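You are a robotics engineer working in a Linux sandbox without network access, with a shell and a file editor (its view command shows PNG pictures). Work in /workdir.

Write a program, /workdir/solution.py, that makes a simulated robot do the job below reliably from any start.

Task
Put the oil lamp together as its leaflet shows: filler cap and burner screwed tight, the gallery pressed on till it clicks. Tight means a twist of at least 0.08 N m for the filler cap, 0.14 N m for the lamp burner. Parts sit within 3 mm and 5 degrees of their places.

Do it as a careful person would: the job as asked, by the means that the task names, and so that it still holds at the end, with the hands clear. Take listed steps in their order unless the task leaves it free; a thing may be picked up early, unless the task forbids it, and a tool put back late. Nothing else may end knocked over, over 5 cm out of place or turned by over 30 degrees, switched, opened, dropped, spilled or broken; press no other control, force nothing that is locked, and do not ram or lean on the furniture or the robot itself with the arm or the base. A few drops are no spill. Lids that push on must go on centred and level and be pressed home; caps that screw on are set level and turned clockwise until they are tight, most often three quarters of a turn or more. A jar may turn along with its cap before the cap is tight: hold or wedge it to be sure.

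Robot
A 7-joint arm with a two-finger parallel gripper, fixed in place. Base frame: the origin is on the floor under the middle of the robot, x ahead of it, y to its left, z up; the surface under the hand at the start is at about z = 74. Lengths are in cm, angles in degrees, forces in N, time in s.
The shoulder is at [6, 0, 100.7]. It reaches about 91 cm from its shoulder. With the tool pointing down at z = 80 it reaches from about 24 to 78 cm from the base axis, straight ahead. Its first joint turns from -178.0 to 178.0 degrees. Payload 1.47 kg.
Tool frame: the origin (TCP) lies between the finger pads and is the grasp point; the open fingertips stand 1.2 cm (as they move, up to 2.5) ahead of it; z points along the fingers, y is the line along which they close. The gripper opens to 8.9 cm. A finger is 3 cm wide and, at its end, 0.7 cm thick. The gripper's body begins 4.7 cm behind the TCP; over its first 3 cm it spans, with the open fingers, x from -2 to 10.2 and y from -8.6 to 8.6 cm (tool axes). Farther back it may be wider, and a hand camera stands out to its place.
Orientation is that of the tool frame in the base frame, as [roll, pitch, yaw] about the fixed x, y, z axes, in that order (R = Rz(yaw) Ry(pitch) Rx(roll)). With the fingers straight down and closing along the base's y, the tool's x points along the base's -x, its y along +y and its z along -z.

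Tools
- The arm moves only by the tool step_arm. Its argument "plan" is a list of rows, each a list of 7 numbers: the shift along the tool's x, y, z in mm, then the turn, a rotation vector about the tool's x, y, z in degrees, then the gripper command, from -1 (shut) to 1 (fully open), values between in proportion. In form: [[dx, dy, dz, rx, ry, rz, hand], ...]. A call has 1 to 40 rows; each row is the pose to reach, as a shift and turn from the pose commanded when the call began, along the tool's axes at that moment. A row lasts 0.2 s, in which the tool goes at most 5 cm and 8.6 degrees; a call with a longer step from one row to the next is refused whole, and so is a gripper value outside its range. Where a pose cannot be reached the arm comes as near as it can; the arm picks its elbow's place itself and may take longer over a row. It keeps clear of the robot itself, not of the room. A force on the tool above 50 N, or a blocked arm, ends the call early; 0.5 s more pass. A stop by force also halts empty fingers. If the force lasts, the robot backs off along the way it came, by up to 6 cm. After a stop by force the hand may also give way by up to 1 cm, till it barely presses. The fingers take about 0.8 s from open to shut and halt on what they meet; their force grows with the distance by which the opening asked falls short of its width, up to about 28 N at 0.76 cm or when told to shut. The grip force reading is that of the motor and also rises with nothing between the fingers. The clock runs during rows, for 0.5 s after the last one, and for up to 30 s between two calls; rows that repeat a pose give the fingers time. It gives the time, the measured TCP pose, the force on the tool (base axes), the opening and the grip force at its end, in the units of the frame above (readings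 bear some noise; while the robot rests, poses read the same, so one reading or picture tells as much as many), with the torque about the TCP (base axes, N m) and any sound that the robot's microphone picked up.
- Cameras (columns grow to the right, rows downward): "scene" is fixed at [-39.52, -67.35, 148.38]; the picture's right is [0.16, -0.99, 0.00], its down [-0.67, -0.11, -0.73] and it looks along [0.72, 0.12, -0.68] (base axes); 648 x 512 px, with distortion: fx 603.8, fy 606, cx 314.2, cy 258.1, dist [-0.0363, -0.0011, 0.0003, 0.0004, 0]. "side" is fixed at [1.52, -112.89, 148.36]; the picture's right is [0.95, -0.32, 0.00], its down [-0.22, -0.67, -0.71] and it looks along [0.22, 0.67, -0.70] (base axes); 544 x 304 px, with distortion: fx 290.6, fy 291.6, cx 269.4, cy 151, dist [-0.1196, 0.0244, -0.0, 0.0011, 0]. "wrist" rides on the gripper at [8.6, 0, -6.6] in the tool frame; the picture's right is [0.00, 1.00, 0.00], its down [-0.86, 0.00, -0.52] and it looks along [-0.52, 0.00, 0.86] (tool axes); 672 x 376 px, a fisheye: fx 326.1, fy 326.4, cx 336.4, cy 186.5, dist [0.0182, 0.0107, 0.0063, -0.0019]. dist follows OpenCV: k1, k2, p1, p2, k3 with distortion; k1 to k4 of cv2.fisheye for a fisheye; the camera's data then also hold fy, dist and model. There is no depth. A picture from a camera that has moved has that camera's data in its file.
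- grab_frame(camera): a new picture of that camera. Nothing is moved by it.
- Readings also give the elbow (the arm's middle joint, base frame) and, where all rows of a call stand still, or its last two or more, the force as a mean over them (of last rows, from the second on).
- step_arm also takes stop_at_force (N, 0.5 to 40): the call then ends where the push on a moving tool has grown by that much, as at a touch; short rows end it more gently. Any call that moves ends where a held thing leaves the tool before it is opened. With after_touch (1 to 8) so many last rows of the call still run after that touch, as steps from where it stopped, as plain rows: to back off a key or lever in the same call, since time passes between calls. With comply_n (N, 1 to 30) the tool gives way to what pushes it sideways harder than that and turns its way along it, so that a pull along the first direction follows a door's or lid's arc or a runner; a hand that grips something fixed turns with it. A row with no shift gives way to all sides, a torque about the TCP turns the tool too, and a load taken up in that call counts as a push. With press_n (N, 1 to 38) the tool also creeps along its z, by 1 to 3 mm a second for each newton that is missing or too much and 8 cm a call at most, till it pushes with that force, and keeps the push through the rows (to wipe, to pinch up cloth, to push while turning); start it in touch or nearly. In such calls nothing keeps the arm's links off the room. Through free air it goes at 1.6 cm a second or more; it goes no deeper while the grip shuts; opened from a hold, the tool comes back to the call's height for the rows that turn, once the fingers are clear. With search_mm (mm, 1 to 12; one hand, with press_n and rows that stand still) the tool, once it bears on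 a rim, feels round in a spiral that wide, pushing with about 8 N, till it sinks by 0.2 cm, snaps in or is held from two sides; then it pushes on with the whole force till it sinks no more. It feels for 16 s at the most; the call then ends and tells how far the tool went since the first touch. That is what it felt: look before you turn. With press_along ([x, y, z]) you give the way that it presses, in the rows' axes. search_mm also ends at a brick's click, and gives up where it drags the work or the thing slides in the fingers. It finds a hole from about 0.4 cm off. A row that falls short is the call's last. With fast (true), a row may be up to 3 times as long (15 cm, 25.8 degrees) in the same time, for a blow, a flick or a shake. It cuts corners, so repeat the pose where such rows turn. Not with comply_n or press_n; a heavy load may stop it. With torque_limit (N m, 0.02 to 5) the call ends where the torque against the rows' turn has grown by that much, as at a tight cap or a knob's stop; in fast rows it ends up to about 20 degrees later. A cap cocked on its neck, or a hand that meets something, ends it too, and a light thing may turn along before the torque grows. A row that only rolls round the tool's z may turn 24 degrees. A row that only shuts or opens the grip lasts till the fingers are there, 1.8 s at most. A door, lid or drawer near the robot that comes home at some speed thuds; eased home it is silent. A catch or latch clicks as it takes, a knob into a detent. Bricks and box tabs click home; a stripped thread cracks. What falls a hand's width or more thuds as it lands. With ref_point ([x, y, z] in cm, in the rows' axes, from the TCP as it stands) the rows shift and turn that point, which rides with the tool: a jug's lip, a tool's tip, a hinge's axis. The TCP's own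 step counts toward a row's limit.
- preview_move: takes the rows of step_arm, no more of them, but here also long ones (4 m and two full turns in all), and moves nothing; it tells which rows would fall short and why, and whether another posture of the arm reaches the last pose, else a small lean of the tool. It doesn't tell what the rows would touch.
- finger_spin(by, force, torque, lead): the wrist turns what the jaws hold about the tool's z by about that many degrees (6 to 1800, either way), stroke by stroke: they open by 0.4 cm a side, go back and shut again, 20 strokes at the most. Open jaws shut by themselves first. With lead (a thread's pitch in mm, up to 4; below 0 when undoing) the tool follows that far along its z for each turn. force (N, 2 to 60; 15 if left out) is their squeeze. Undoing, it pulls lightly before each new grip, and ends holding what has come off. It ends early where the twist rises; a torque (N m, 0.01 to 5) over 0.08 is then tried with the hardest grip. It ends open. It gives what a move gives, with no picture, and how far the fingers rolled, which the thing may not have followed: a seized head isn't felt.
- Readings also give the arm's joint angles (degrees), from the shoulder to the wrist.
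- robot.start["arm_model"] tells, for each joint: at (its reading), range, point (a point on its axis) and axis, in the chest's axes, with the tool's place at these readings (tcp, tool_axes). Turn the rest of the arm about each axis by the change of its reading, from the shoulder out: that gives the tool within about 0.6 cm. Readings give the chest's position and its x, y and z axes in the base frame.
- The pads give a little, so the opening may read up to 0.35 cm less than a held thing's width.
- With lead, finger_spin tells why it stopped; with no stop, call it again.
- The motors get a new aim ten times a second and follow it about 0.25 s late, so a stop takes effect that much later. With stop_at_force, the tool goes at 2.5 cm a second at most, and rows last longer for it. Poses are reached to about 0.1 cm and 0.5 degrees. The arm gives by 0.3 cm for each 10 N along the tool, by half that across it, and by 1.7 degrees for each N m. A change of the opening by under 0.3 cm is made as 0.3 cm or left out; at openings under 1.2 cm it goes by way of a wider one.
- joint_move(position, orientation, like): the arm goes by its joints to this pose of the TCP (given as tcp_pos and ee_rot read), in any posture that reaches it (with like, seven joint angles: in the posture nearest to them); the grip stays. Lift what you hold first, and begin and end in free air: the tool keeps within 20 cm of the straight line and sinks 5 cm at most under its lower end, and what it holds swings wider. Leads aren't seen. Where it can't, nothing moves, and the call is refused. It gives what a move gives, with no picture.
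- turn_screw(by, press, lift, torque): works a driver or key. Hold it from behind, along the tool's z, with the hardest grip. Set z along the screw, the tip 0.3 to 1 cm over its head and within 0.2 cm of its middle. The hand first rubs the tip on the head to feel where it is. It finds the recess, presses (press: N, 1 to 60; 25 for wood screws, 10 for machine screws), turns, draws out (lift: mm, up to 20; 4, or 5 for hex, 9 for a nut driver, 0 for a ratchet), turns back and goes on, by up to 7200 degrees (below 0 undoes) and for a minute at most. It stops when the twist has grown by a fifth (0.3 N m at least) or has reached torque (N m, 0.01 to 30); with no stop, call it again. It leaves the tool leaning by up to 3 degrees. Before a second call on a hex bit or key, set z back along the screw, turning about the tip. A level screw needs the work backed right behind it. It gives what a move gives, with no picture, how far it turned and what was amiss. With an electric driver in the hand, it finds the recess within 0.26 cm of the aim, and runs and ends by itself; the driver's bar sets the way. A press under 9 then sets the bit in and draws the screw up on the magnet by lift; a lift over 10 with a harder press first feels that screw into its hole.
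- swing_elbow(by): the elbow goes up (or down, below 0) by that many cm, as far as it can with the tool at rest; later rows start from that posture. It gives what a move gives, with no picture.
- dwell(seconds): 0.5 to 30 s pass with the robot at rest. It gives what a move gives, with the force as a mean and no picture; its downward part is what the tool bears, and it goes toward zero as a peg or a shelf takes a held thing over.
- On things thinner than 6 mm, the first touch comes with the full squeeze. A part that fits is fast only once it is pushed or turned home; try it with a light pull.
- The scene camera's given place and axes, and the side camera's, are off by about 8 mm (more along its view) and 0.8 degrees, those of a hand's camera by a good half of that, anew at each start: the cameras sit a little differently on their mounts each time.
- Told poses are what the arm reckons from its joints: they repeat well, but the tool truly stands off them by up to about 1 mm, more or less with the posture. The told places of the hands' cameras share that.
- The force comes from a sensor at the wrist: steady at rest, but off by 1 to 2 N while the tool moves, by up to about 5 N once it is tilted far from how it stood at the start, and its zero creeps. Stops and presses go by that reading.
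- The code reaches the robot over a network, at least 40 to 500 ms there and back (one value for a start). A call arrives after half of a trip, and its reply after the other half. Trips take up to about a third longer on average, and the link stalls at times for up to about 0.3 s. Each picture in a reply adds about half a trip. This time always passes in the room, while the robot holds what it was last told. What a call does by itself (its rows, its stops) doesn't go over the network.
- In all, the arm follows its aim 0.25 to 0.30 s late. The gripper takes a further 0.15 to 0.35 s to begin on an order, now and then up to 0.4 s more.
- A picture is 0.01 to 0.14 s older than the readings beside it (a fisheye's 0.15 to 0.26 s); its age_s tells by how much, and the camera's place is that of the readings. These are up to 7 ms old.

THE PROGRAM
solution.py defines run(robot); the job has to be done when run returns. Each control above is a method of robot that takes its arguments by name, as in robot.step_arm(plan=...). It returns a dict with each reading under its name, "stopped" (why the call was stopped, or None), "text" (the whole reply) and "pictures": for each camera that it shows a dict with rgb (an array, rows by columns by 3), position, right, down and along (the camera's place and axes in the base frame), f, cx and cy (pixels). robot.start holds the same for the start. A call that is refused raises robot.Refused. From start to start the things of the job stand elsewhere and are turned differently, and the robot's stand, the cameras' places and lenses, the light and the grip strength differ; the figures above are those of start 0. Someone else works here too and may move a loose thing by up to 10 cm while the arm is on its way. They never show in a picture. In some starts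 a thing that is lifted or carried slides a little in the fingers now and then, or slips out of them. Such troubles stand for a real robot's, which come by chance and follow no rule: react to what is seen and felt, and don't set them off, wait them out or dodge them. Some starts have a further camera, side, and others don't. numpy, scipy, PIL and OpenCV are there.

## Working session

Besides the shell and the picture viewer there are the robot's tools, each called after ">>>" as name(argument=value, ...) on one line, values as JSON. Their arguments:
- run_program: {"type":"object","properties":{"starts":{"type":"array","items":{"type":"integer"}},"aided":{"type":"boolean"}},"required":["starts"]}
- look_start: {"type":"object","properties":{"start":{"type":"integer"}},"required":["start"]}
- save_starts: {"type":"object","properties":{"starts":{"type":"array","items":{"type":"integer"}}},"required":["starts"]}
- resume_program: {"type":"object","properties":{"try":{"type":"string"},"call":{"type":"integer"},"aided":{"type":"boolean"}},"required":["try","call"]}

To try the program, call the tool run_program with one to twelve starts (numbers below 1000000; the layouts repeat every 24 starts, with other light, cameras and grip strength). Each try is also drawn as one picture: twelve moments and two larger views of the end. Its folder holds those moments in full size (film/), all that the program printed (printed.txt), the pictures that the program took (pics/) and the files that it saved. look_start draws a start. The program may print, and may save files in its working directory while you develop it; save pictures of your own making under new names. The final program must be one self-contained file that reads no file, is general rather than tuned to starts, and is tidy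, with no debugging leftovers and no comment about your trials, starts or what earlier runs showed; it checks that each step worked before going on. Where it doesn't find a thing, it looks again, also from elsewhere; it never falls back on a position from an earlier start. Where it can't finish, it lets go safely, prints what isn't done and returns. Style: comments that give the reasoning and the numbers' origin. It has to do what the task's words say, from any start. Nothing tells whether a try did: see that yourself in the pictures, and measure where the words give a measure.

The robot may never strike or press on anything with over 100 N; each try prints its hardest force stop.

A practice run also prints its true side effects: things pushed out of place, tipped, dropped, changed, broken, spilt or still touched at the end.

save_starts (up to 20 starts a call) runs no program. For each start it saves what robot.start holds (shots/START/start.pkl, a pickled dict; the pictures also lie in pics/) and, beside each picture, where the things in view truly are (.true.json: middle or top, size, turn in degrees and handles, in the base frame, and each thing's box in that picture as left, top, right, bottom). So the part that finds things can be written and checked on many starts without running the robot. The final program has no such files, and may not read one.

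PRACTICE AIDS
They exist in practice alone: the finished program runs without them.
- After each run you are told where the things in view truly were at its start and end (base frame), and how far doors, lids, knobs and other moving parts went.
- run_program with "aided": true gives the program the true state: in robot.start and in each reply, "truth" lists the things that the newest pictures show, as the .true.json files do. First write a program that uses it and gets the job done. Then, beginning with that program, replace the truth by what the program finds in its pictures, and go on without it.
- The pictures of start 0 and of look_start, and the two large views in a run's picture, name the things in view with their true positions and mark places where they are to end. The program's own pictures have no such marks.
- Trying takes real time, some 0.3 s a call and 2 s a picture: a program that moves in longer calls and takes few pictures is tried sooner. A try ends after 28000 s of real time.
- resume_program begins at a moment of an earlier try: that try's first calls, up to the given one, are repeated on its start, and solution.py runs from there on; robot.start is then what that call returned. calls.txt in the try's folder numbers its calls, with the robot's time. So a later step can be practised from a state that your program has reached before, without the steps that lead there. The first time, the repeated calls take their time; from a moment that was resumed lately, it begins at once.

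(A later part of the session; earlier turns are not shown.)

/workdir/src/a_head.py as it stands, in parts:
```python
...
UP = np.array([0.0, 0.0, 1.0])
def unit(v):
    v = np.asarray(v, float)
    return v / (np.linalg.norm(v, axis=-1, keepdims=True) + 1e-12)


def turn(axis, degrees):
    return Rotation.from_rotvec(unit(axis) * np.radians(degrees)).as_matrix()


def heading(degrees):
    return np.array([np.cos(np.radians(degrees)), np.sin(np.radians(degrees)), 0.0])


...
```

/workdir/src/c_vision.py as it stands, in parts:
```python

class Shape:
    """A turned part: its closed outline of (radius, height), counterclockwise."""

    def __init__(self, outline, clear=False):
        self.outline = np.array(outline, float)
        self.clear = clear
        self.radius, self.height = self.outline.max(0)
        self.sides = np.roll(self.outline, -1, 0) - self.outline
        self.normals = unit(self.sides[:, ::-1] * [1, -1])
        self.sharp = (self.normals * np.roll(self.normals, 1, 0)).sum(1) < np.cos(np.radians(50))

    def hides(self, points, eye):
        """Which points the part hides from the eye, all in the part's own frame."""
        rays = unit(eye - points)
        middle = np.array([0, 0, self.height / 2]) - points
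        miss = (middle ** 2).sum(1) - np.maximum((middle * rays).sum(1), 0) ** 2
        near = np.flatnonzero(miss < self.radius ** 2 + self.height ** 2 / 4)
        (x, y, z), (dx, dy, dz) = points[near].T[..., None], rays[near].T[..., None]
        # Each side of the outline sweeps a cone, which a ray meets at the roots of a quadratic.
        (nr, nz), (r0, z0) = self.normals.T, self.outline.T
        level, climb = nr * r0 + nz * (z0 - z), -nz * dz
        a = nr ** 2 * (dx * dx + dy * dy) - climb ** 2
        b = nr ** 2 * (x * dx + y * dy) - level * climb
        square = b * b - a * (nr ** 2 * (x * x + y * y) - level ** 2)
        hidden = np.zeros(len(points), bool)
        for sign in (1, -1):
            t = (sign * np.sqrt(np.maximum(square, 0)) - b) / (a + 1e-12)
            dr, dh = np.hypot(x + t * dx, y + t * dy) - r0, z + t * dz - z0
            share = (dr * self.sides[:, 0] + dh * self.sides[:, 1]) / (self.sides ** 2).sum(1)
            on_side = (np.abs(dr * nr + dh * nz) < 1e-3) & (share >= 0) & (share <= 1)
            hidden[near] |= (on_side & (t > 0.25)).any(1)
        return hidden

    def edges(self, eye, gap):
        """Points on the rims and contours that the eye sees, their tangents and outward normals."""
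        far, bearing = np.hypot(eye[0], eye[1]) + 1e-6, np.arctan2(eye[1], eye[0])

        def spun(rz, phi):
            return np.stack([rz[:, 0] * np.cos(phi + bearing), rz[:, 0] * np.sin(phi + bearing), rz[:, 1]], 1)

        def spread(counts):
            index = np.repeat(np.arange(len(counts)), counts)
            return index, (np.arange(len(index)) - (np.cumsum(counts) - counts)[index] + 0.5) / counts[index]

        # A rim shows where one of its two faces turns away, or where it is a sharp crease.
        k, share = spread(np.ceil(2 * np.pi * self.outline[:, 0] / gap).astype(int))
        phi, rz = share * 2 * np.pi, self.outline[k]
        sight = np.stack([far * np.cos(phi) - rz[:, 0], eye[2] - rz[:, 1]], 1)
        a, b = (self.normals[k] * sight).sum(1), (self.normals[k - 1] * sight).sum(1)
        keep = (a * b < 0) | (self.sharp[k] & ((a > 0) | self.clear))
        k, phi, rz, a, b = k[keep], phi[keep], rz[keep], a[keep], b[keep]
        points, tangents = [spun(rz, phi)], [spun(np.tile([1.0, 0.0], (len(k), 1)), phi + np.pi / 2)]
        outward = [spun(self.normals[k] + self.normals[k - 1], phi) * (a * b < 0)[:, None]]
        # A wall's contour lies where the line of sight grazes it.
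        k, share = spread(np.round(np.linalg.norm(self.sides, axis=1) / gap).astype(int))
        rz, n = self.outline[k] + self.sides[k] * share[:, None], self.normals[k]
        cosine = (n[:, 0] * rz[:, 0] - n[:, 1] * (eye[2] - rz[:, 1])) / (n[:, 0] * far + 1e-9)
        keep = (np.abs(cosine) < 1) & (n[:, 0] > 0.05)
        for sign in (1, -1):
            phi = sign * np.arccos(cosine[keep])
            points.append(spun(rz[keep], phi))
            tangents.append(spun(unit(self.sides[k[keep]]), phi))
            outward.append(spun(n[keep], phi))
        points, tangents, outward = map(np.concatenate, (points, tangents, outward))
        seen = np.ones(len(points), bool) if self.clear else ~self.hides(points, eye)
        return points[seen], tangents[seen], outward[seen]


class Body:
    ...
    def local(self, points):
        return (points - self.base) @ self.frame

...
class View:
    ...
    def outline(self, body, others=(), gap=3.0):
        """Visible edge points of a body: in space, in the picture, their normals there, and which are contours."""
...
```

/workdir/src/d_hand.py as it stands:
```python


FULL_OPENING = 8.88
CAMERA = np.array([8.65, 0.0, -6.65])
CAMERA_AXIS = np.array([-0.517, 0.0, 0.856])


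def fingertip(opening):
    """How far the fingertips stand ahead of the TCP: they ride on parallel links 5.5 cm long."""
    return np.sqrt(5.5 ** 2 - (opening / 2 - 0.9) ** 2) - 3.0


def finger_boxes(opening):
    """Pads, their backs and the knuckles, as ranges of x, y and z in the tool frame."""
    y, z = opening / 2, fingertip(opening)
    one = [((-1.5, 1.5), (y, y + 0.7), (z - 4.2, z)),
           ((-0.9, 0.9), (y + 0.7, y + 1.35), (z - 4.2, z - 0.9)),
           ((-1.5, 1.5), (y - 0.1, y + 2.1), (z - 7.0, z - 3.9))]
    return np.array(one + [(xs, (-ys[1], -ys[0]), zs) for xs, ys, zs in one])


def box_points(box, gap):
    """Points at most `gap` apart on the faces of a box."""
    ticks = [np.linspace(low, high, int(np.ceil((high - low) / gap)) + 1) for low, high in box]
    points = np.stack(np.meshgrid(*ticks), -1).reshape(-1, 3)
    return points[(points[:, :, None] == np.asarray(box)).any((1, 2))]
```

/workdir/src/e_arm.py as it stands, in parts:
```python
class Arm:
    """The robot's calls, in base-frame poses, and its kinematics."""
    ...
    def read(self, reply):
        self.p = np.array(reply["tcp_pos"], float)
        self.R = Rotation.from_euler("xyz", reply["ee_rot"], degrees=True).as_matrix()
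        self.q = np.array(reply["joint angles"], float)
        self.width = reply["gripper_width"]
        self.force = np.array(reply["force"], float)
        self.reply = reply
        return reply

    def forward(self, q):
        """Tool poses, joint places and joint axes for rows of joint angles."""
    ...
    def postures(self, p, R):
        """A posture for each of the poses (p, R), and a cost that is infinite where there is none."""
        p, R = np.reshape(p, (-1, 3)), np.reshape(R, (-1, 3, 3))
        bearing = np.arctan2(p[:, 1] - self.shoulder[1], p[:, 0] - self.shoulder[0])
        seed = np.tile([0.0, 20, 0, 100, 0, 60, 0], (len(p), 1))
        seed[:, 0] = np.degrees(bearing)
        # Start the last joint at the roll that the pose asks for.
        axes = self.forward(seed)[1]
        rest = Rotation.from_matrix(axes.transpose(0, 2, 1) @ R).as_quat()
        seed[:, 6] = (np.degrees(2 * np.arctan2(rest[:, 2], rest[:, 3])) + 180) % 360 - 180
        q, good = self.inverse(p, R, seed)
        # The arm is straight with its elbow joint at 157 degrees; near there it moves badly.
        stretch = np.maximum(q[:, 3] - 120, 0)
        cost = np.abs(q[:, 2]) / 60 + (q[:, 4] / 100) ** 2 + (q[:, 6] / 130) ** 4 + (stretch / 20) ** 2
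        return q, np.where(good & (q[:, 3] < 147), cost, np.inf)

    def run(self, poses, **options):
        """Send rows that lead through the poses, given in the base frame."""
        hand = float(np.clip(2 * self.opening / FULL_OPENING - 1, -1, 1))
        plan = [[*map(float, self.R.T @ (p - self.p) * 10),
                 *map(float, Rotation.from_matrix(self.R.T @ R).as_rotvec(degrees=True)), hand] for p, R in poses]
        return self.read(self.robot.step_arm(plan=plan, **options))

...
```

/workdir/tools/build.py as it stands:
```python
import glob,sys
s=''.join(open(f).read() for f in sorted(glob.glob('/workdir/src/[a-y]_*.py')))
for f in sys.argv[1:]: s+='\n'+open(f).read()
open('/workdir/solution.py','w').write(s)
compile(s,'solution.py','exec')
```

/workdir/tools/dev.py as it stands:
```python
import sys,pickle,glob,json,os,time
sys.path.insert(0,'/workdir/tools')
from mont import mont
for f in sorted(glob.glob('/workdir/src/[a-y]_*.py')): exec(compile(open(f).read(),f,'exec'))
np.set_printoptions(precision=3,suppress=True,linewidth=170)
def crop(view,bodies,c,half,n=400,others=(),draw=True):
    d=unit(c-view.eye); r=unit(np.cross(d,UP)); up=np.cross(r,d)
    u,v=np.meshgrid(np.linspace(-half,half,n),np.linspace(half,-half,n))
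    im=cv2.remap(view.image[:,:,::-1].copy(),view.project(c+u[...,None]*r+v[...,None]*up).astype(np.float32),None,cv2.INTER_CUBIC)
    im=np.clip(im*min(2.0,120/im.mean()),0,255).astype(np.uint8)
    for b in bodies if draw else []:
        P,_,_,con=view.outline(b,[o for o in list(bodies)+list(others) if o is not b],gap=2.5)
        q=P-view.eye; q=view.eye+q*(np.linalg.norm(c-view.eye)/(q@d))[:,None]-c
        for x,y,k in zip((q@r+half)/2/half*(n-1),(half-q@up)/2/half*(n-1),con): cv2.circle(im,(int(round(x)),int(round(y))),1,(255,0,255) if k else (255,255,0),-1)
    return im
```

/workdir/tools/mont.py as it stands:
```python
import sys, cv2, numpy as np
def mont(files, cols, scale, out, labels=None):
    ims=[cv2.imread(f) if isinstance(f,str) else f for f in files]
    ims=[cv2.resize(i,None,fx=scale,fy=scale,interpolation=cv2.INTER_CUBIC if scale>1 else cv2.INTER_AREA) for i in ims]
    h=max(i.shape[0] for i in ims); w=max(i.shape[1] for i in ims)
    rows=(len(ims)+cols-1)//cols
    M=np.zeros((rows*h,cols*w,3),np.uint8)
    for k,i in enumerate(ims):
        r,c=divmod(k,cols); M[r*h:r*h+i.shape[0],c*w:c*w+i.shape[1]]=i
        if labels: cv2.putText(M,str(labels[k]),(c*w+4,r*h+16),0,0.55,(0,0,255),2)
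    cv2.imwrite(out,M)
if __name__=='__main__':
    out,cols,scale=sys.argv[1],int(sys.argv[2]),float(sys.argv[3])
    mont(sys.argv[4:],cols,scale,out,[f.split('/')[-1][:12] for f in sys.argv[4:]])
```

View /workdir/v/a.png

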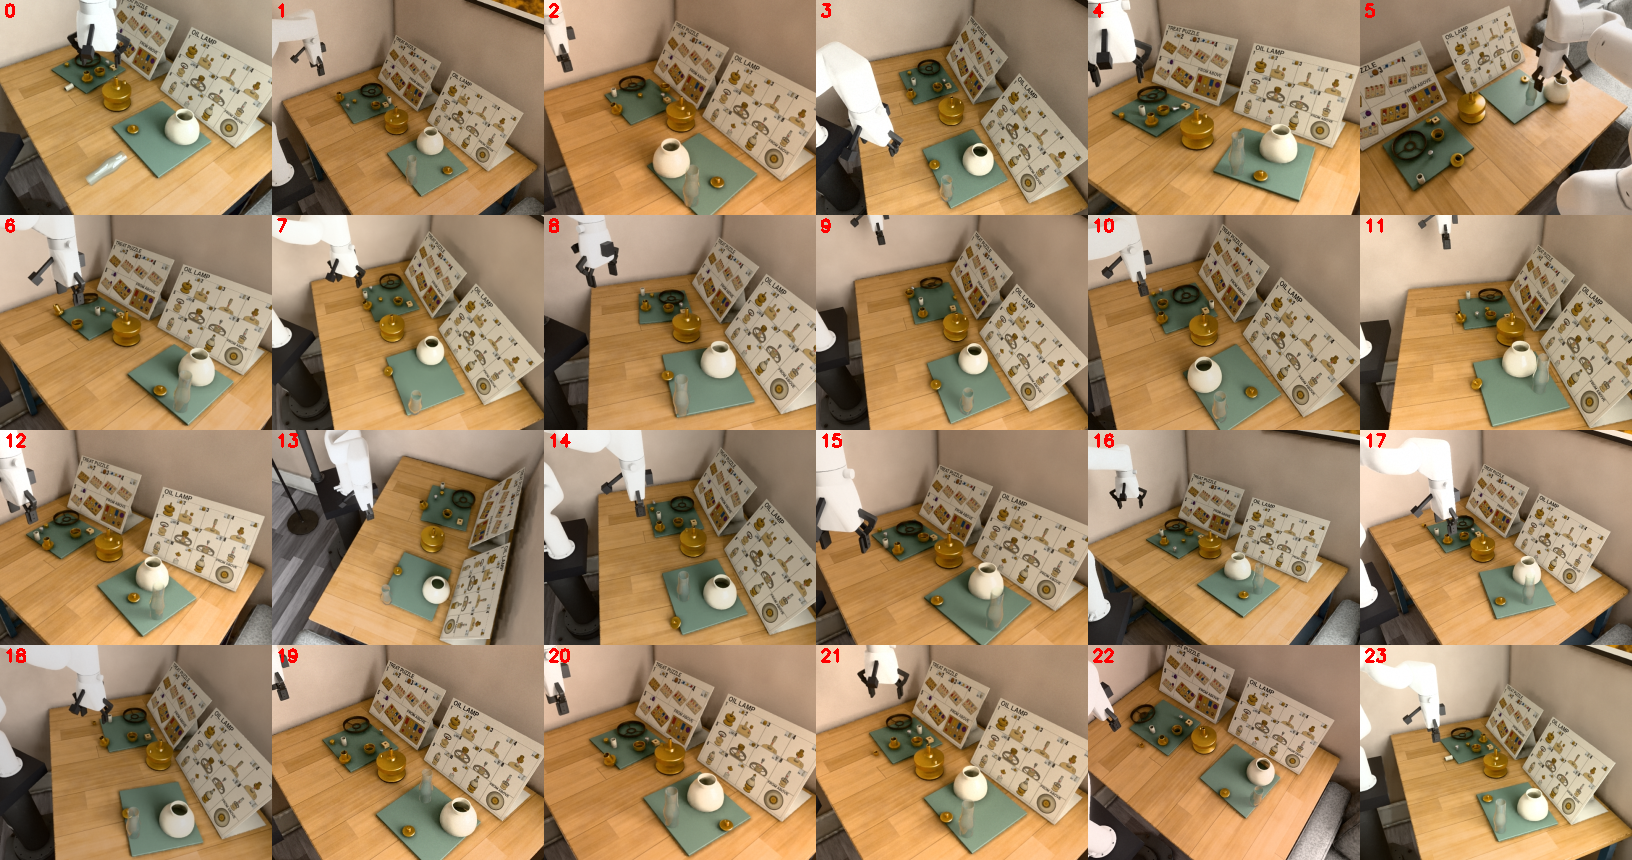

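```bash
cd /workdir; python3 - <<'EOF'
s=open('src/c_vision.py').read()
old=s[s.index('class Shape:'):s.index('    def hides(self, points, eye):\n        """Which')]
new='''class Shape:
    """A turned part: closed outlines of (radius, height), counterclockwise."""

    CELL, HALO = 0.04, 4.0

    def __init__(self, *loops, clear=False):
        loops = [np.array(loop, float) for loop in loops]
        self.outline, self.clear = np.concatenate(loops), clear
        self.radius, self.height = self.outline.max(0)
        self.bound = np.hypot(self.radius, self.height / 2)
        sides = [np.roll(loop, -1, 0) - loop for loop in loops]
        self.sides = np.concatenate(sides)
        self.normals = unit(self.sides[:, ::-1] * [1, -1])
        self.before = unit(np.concatenate([np.roll(s, 1, 0) for s in sides])[:, ::-1] * [1, -1])
        self.sharp = (self.normals * self.before).sum(1) < np.cos(np.radians(50))
        # A table of the signed distance to the part, over radius and height.
        solid = np.zeros([int(size / self.CELL) for size in (self.height + 2 * self.HALO, self.radius + self.HALO)], np.uint8)
        for loop in loops:
            cv2.fillPoly(solid, [np.round((loop + [0, self.HALO]) / self.CELL).astype(np.int32)], 1)
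        outside, inside = (cv2.distanceTransform(m, cv2.DIST_L2, cv2.DIST_MASK_PRECISE) for m in (1 - solid, solid))
        self.gaps = (outside - inside + solid) * self.CELL

    def distance(self, points):
        """Signed distance from points in the part's own frame, up to HALO."""
        rows, columns = self.gaps.shape
        row = np.clip((points[..., 2] + self.HALO) / self.CELL + 0.5, 0, rows - 1).astype(int)
        column = np.minimum(np.hypot(points[..., 0], points[..., 1]) / self.CELL + 0.5, columns - 1).astype(int)
        return self.gaps[row, column]

    def skin(self, gap):
        """Points about `gap` apart on the part's surface."""
        k, share = spread(np.ceil(np.linalg.norm(self.sides, axis=1) / gap))
        rz = np.r_[self.outline, self.outline[k] + self.sides[k] * share[:, None]]
        k, share = spread(np.ceil(2 * np.pi * rz[:, 0] / gap))
        return spun(rz[k], 2 * np.pi * share)

'''
s=s.replace(old,new)
s=s.replace("near = np.flatnonzero(miss < self.radius ** 2 + self.height ** 2 / 4)","near = np.flatnonzero(miss < self.bound ** 2)")
old=s[s.index("\n        def spun(rz, phi):"):s.index("        # A rim shows where")]
s=s.replace(old,'')
s=s.replace("spread(np.ceil(2 * np.pi * self.outline[:, 0] / gap).astype(int))","spread(np.ceil(2 * np.pi * self.outline[:, 0] / gap))")
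s=s.replace("spread(np.round(np.linalg.norm(self.sides, axis=1) / gap).astype(int))","spread(np.round(np.linalg.norm(self.sides, axis=1) / gap))")
s=s.replace("self.normals[k - 1]","self.before[k]")
s=s.replace("k, phi, rz, a, b = k[keep], phi[keep], rz[keep], a[keep], b[keep]","k, phi, rz, a, b = k[keep], phi[keep] + bearing, rz[keep], a[keep], b[keep]")
s=s.replace("phi = sign * np.arccos(cosine[keep])","phi = bearing + sign * np.arccos(cosine[keep])")
s='''

def spread(counts):
    """For items with these counts: each item's index that often, and even shares between 0 and 1."""
    counts = counts.astype(int)
    index = np.repeat(np.arange(len(counts)), counts)
    return index, (np.arange(len(index)) - (np.cumsum(counts) - counts)[index] + 0.5) / counts[index]


def spun(rz, phi):
    return np.stack([rz[:, 0] * np.cos(phi), rz[:, 0] * np.sin(phi), rz[:, 1]], 1)
'''+s
s=s.replace('''    def hides(self, points, eye):
        return self.shape.hides''','''    def distance(self, points):
        return self.shape.distance(self.local(points))

    def hides(self, points, eye):
        return self.shape.hides''')
open('src/c_vision.py','w').write(s)

s=open('src/d_hand.py').read()
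s+='''

def hand_boxes(opening):
    """The fingers, then their outer links, the body, the camera and its bracket, grown by about 3 mm."""
    y, z = opening / 2 + 5.7 - 0.14 * opening, min(-3.4 - 0.39 * opening, -4.2)
    return np.r_[finger_boxes(opening), [
        ((-1.0, 1.0), (-y, y), (-11.0, z)), ((-2.8, 2.8), (-5.5, 5.5), (-7.5, -4.4)),
        ((-4.0, 4.0), (-5.5, 5.5), (-16.0, -7.5)), ((-4.3, 4.3), (-4.3, 4.3), (-30.0, -16.0)),
        ((7.0, 10.8), (-1.8, 1.8), (-10.5, -6.5)), ((3.7, 8.3), (-1.2, 1.2), (-13.0, -9.0)),
        ((-6.5, -3.7), (-2.5, 2.5), (-12.5, -8.2))]]


def hand_points(opening):
    """Points on the hand in the tool frame, densest on the pads."""
    gaps = [0.6, 1.0, 1.5] * 2 + [1.7, 1.7, 2.2, 3.0, 1.5, 2.0, 2.0]
    return np.concatenate([box_points(box, gap) for box, gap in zip(hand_boxes(opening), gaps)])


def placed(points, p, R):
    """Points of the tool frame in the base frame, for rows of tool poses."""
    return points @ np.swapaxes(R, -1, -2) + p[..., None, :]


def aim(yaw, tilt):
    """The tool leaning from straight down by `tilt` toward the heading `yaw`, where its camera then is."""
    return turn(UP, yaw) @ turn([0, 1, 0], -tilt) @ np.diag([1.0, -1.0, -1.0])
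'''
open('src/d_hand.py','w').write(s)

s=open('src/e_arm.py').read()
old=s[s.index("        # The arm is straight with"):s.index("    def run(self")]
s=s.replace(old,'''        # The arm is straight with its elbow joint at 23 degrees and folded at 160; near both it moves badly.
        cramp = np.maximum(55 - q[:, 3], 0) + np.maximum(q[:, 3] - 135, 0)
        cost = np.abs(q[:, 2]) / 60 + (q[:, 4] / 100) ** 2 + (q[:, 6] / 130) ** 4 + (cramp / 16) ** 2
        return q, np.where(good & (q[:, 3] > 33) & (q[:, 3] < 155) & (np.abs(q[:, 2]) < 45), cost, np.inf)

    def bearing(self, p):
        return np.degrees(np.arctan2(p[1] - self.shoulder[1], p[0] - self.shoulder[0]))

    def sweep(self, a, b):
        """Postures from a to b, so close that one row leads from each to the next (5 cm, 8.6 degrees)."""
        p, R = self.forward(np.linspace(a, b, 21))[:2]
        turned = Rotation.from_matrix(R[1:] @ R[:-1].transpose(0, 2, 1)).magnitude()
        rows = 20 * max(np.linalg.norm(np.diff(p, axis=0), axis=1).max() / 4.0, np.degrees(turned.max()) / 7.5)
        return np.linspace(a, b, int(rows) + 2)

''')
s=s.replace('''        self.reply = reply
''','''        self.reply, self.stopped = reply, reply["stopped"] or ""
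''')
s+='''
    def follow(self, postures, p, R):
        """Go through the tool poses of these postures to the pose (p, R) of the last one."""
        at, axes = self.forward(postures)[:2]
        # The model is a few mm off the readings; that is faded from the one end to the other.
        share = np.linspace(0, 1, len(at))[:, None]
        at = at + (self.p - at[0]) * (1 - share) + (p - at[-1]) * share
        poses = list(zip(at[1:-1], axes[1:-1])) + [(p, R)] * 2
        while poses:
            rows, poses = poses[:40], poses[40:]
            self.run(rows)
            if "force" in self.stopped or "left the tool" in self.stopped or self.off(*rows[-1]) > 1:
                return

    def off(self, p, R):
        """How far the tool is from a pose: cm, with 3 degrees counted as one."""
        return max(np.linalg.norm(p - self.p), np.degrees(Rotation.from_matrix(R @ self.R.T).magnitude()) / 3)

    def settle(self, p, R, posture):
        """Take the planned posture: under rows the arm's own choice of joints drifts toward their limits."""
        euler = Rotation.from_matrix(R).as_euler("xyz", degrees=True)
        self.read(self.robot.joint_move(position=list(map(float, p)), orientation=euler.tolist(), like=posture.tolist()))
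'''
open('src/e_arm.py','w').write(s)
EOF
cat > tools/x4.py <<'EOF'
import pickle
np.set_printoptions(precision=2,suppress=True,linewidth=170)
def go(a,p,R):
    q,c=a.postures(p,R)
    if not np.isfinite(c[0]): return False
    a.follow(a.sweep(a.q,q[0]),p,R); d=np.abs(a.q-q[0]).max()
    print('go',a.reply['clock'],c,'drift',d.round(),'off',round(a.off(p,R),2),a.stopped[:60])
    if d>15 or a.off(p,R)>1: a.settle(p,R,q[0])
    return True
def run(robot):
    a=Arm(robot); out=[]; T={t['name']:t for t in robot.start['truth']}
    def shot(tag):
        d=robot.grab_frame(camera='wrist'); T.update({t['name']:t for t in d['truth']})
        out.append(dict(tag=tag,pic=d['pictures']['wrist'],p=a.p,R=a.R,w=a.width,truth=d['truth']))
    font=np.array(T['lamp font']['centre']); mid=a.bearing(font); side=1 if a.bearing(a.p)<mid else -1
    for k in np.array([-2,-1,0,1,2])*side:
        az=mid+17*k; R=aim(az,40); c=np.r_[a.shoulder[:2],113]+heading(az)*56
        go(a,c-R@CAMERA,R); shot('arc')
    for yaw,tilt,dist in [(0,60,30),(80,25,27),(140,0,30),(-80,25,27),(-140,0,30),(0,20,27)]:
        R=aim(mid+yaw,tilt); c=np.r_[font[:2],81]-R@CAMERA_AXIS*dist; p=c-R@CAMERA; p[2]=max(p[2],95)
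        if go(a,p,R): shot('font')
    pickle.dump(dict(shots=out,truth=T,start={k:v for k,v in robot.start.items()}),open('survey.pkl','wb'))
EOF
python3 tools/build.py tools/x4.py; cat > /tmp/k.py <<'EOF'
exec(open('/workdir/tools/dev.py').read())
class R: start=pickle.load(open('shots/1/start.pkl','rb'))
a=Arm(R); print(len(hand_points(3)))
for tilt in (0,15,30):
  for z in (77,86,90,95,104,112):
    r=np.arange(20,95,0.5); q,c=a.postures(np.c_[6+r,0*r,0*r+z],np.tile(aim(0,tilt),(len(r),1,1))); ok=np.isfinite(c); print(tilt,z,r[ok].min(),r[ok].max(),r[c<0.3].max(),end=' | ')
  print()
EOF
python3 /tmp/k.py
```

```text
940
0 77 34.5 72.0 71.0 | 0 86 32.5 71.0 70.0 | 0 90 30.5 70.5 69.5 | 0 95 27.0 69.0 68.0 | 0 104 20.0 65.5 64.5 | 0 112 20.0 61.0 60.0 | 
15 77 40.5 78.0 77.0 | 15 86 40.0 77.5 76.5 | 15 90 38.5 77.0 76.0 | 15 95 35.5 76.0 75.0 | 15 104 23.0 73.0 72.0 | 15 112 20.0 69.0 67.5 | 
30 77 45.5 83.0 82.0 | 30 86 46.0 83.5 82.0 | 30 90 45.0 83.0 82.0 | 30 95 43.0 82.0 81.0 | 30 104 36.0 80.0 78.5 | 30 112 20.0 76.5 75.5 | 
```

>>> run_program(starts=[0,18], aided=true)

```text
start 0: the program ran to its end; ended at 38 s after 21 calls; force stops 0; side effects: none; picture: runs/019_start0/film.png
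truly, at the start (base frame, cm): lamp font middle [40.2, -46.8, 80.8], turned -34.0 degrees; tube wick middle [45.9, -22.8, 75.1], turned -125.0 degrees; shade ring middle [68.7, -25.3, 75.9], turned -124.0 degrees; flame spreader middle [65.4, -36.7, 76.7], turned -100.0 degrees; lamp chimney middle [5.1, -50.5, 76.5], turned 70.0 degrees; lamp shade middle [26.5, -74.7, 79.5], turned -84.0 degrees; dust cover middle [24.2, -56.3, 76.4], turned -75.0 degrees; filler cap middle [62.5, -16.0, 75.9], turned 90.0 degrees; lamp burner middle [52.4, -29.9, 77.3], turned 43.0 degrees; chimney gallery middle [57.6, -34.7, 76.5], turned -124.0 degrees; shade board middle [24.4, -66.8, 74.5], turned -135.0 degrees
truly, at the end (base frame, cm): lamp font middle [40.2, -46.8, 80.8], turned -34.0 degrees; tube wick middle [45.9, -22.8, 75.1], turned -125.0 degrees; shade ring middle [68.7, -25.3, 75.9], turned -124.0 degrees; flame spreader middle [65.4, -36.7, 76.7], turned -100.0 degrees; lamp chimney middle [5.1, -50.5, 76.5], turned 70.0 degrees; lamp shade middle [26.5, -74.7, 79.5], turned -84.0 degrees; dust cover middle [24.2, -56.3, 76.4], turned -75.0 degrees; filler cap middle [62.5, -16.0, 75.9], turned 90.0 degrees; lamp burner middle [52.4, -29.9, 77.3], turned 43.0 degrees; chimney gallery middle [57.6, -34.7, 76.5], turned -124.0 degrees; shade board middle [24.4, -66.8, 74.5], turned -135.0 degrees; burner board middle [61.9, -27.4, 75.3], turned -124.0 degrees; treat puzzle leaflet middle [79.1, -50.8, 87.3], turned -135.0 degrees; oil lamp leaflet middle [43.7, -86.2, 87.3], turned -135.0 degrees
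go 3.7 [0.01] drift 14.0 off 0.03 
go 6.0 [0.01] drift 8.0 off 0.09 
go 8.4 [0.01] drift 2.0 off 0.12 
go 10.6 [0.01] drift 8.0 off 0.08 
go 13.1 [0.01] drift 14.0 off 0.12 
go 16.7 [0.44] drift 5.0 off 0.26 
go 20.0 [1.17] drift 2.0 off 0.14 
go 27.4 [0.44] drift 23.0 off 0.16 
go 32.1 [1.17] drift 11.0 off 0.15 
go 37.3 [0.] drift 3.0 off 0.06

start 18: the program ran to its end; ended at 40 s after 23 calls; force stops 0; side effects: none; picture: runs/019_start18/film.png
truly, at the start (base frame, cm): lamp font middle [43.9, -59.5, 80.8], turned 136.0 degrees; tube wick middle [58.0, -22.6, 77.0], turned 114.0 degrees; shade ring middle [68.5, -32.7, 75.9], turned 110.0 degrees; flame spreader middle [60.1, -48.1, 76.7], turned -6.0 degrees; lamp chimney middle [5.9, -67.3, 82.2], turned -159.0 degrees; lamp shade middle [18.1, -79.0, 79.5], turned -26.0 degrees; dust cover middle [11.7, -61.6, 76.4], turned 40.0 degrees; filler cap middle [52.4, -15.7, 74.9], turned -120.0 degrees; lamp burner middle [40.7, -30.4, 77.1], turned 79.0 degrees; chimney gallery middle [50.6, -41.3, 76.5], turned -135.0 degrees; burner board middle [56.2, -35.0, 75.3], turned -135.0 degrees; shade board middle [17.5, -71.6, 74.5], turned -139.0 degrees
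truly, at the end (base frame, cm): lamp font middle [43.9, -59.5, 80.8], turned 136.0 degrees; tube wick middle [58.0, -22.6, 77.0], turned 114.0 degrees; shade ring middle [68.5, -32.7, 75.9], turned 110.0 degrees; flame spreader middle [60.1, -48.1, 76.7], turned -6.0 degrees; lamp chimney middle [5.9, -67.3, 82.2], turned -159.0 degrees; lamp shade middle [18.1, -79.0, 79.5], turned -26.0 degrees; dust cover middle [11.7, -61.6, 76.4], turned 40.0 degrees; filler cap middle [52.4, -15.7, 74.9], turned -120.0 degrees; lamp burner middle [40.7, -30.4, 77.1], turned 79.0 degrees; chimney gallery middle [50.6, -41.3, 76.5], turned -135.0 degrees; oil lamp leaflet middle [41.6, -87.5, 87.3], turned -134.0 degrees; treat puzzle leaflet middle [75.6, -54.3, 87.3], turned -135.0 degrees; burner board middle [56.2, -35.0, 75.3], turned -135.0 degrees; shade board middle [17.5, -71.6, 74.5], turned -139.0 degrees
go 3.6 [0.02] drift 26.0 off 0.08 
go 6.8 [0.02] drift 2.0 off 0.15 
go 8.6 [0.02] drift 11.0 off 0.16 
go 10.5 [0.02] drift 17.0 off 0.11 
go 13.5 [0.02] drift 6.0 off 0.1 
go 16.4 [0.3] drift 1.0 off 0.1 
go 21.7 [1.21] drift 30.0 off 0.11 
go 31.8 [1.21] drift 42.0 off 0.15 
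go 38.4 [0.] drift 21.0 off 0.11
```

```bash
cd /workdir; cat > /tmp/k.py <<'EOF'
exec(open('/workdir/tools/dev.py').read())
d=pickle.load(open('runs/019_start0/survey.pkl','rb'))
mont([s['pic']['rgb'][::-1,::-1,::-1].copy() for s in d['shots']][:9],3,0.8,'v/a.png')
EOF
python3 /tmp/k.py
```

```text
(no output)
```

View /workdir/v/a.png

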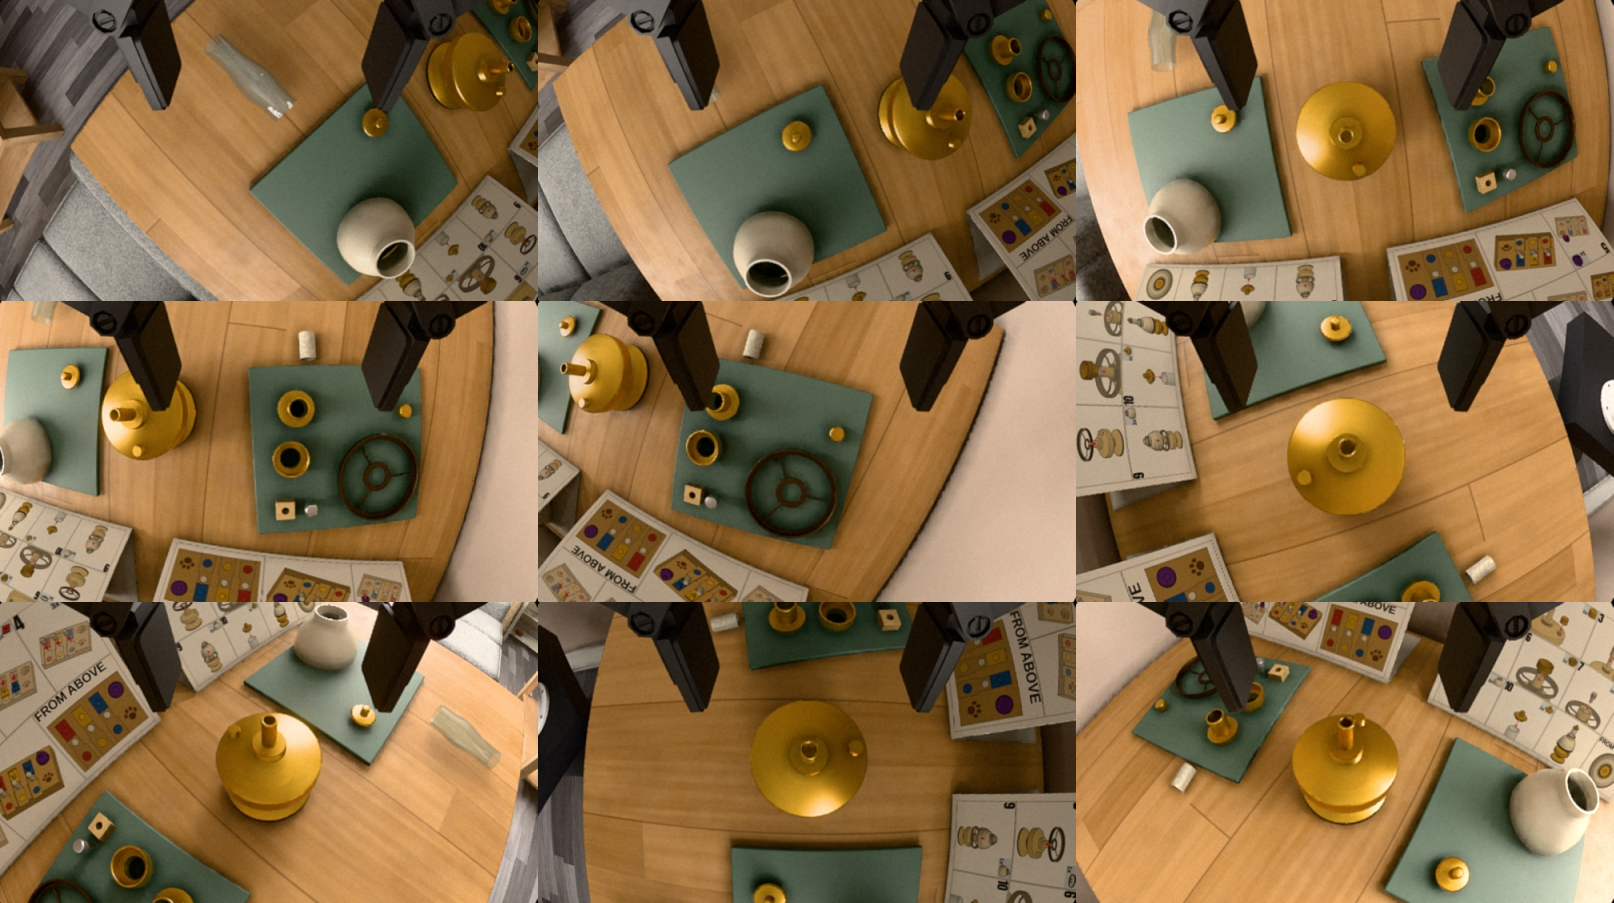

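```bash
cd /workdir; python3 - <<'EOF'
s=open('tools/x4.py').read()
old=s[s.index("    for k in np.array"):s.index("    pickle.dump")]
s=s.replace(old,'''    for k in np.arange(-4,5)*side:
        az=mid+9*k; R=aim(az,33 if k%2 else 38); c=np.r_[a.shoulder[:2],113]+heading(az)*(62 if k%2 else 44)
        if go(a,c-R@CAMERA,R): shot('arc')
    for yaw,tilt,dist in [(0,60,30),(70,10,27),(135,0,30),(-70,10,27),(-135,0,30)]:
        R=aim(mid+yaw,tilt); c=np.r_[font[:2],81]-R@CAMERA_AXIS*dist; p=c-R@CAMERA; p[2]=max(p[2],95)
        if go(a,p,R): shot('font')
    print(len(out),a.reply['clock'])
''')
s=s.replace("""    print('go',a.reply['clock'],c,'drift',d.round(),'off',round(a.off(p,R),2),a.stopped[:60])
    if d>15 or a.off(p,R)>1: a.settle(p,R,q[0])""","""    e=np.linalg.norm(a.forward(q[0])[2][0,3]-a.reply['elbow'])
    if e>6 or np.abs(a.q-q[0])[4:].max()>20 or a.off(p,R)>1: print('settle',e.round(),(a.q-q[0]).round(),a.stopped[:60]); a.settle(p,R,q[0])""")
open('tools/x4.py','w').write(s)
EOF
python3 tools/build.py tools/x4.py
```

```text
(no output)
```

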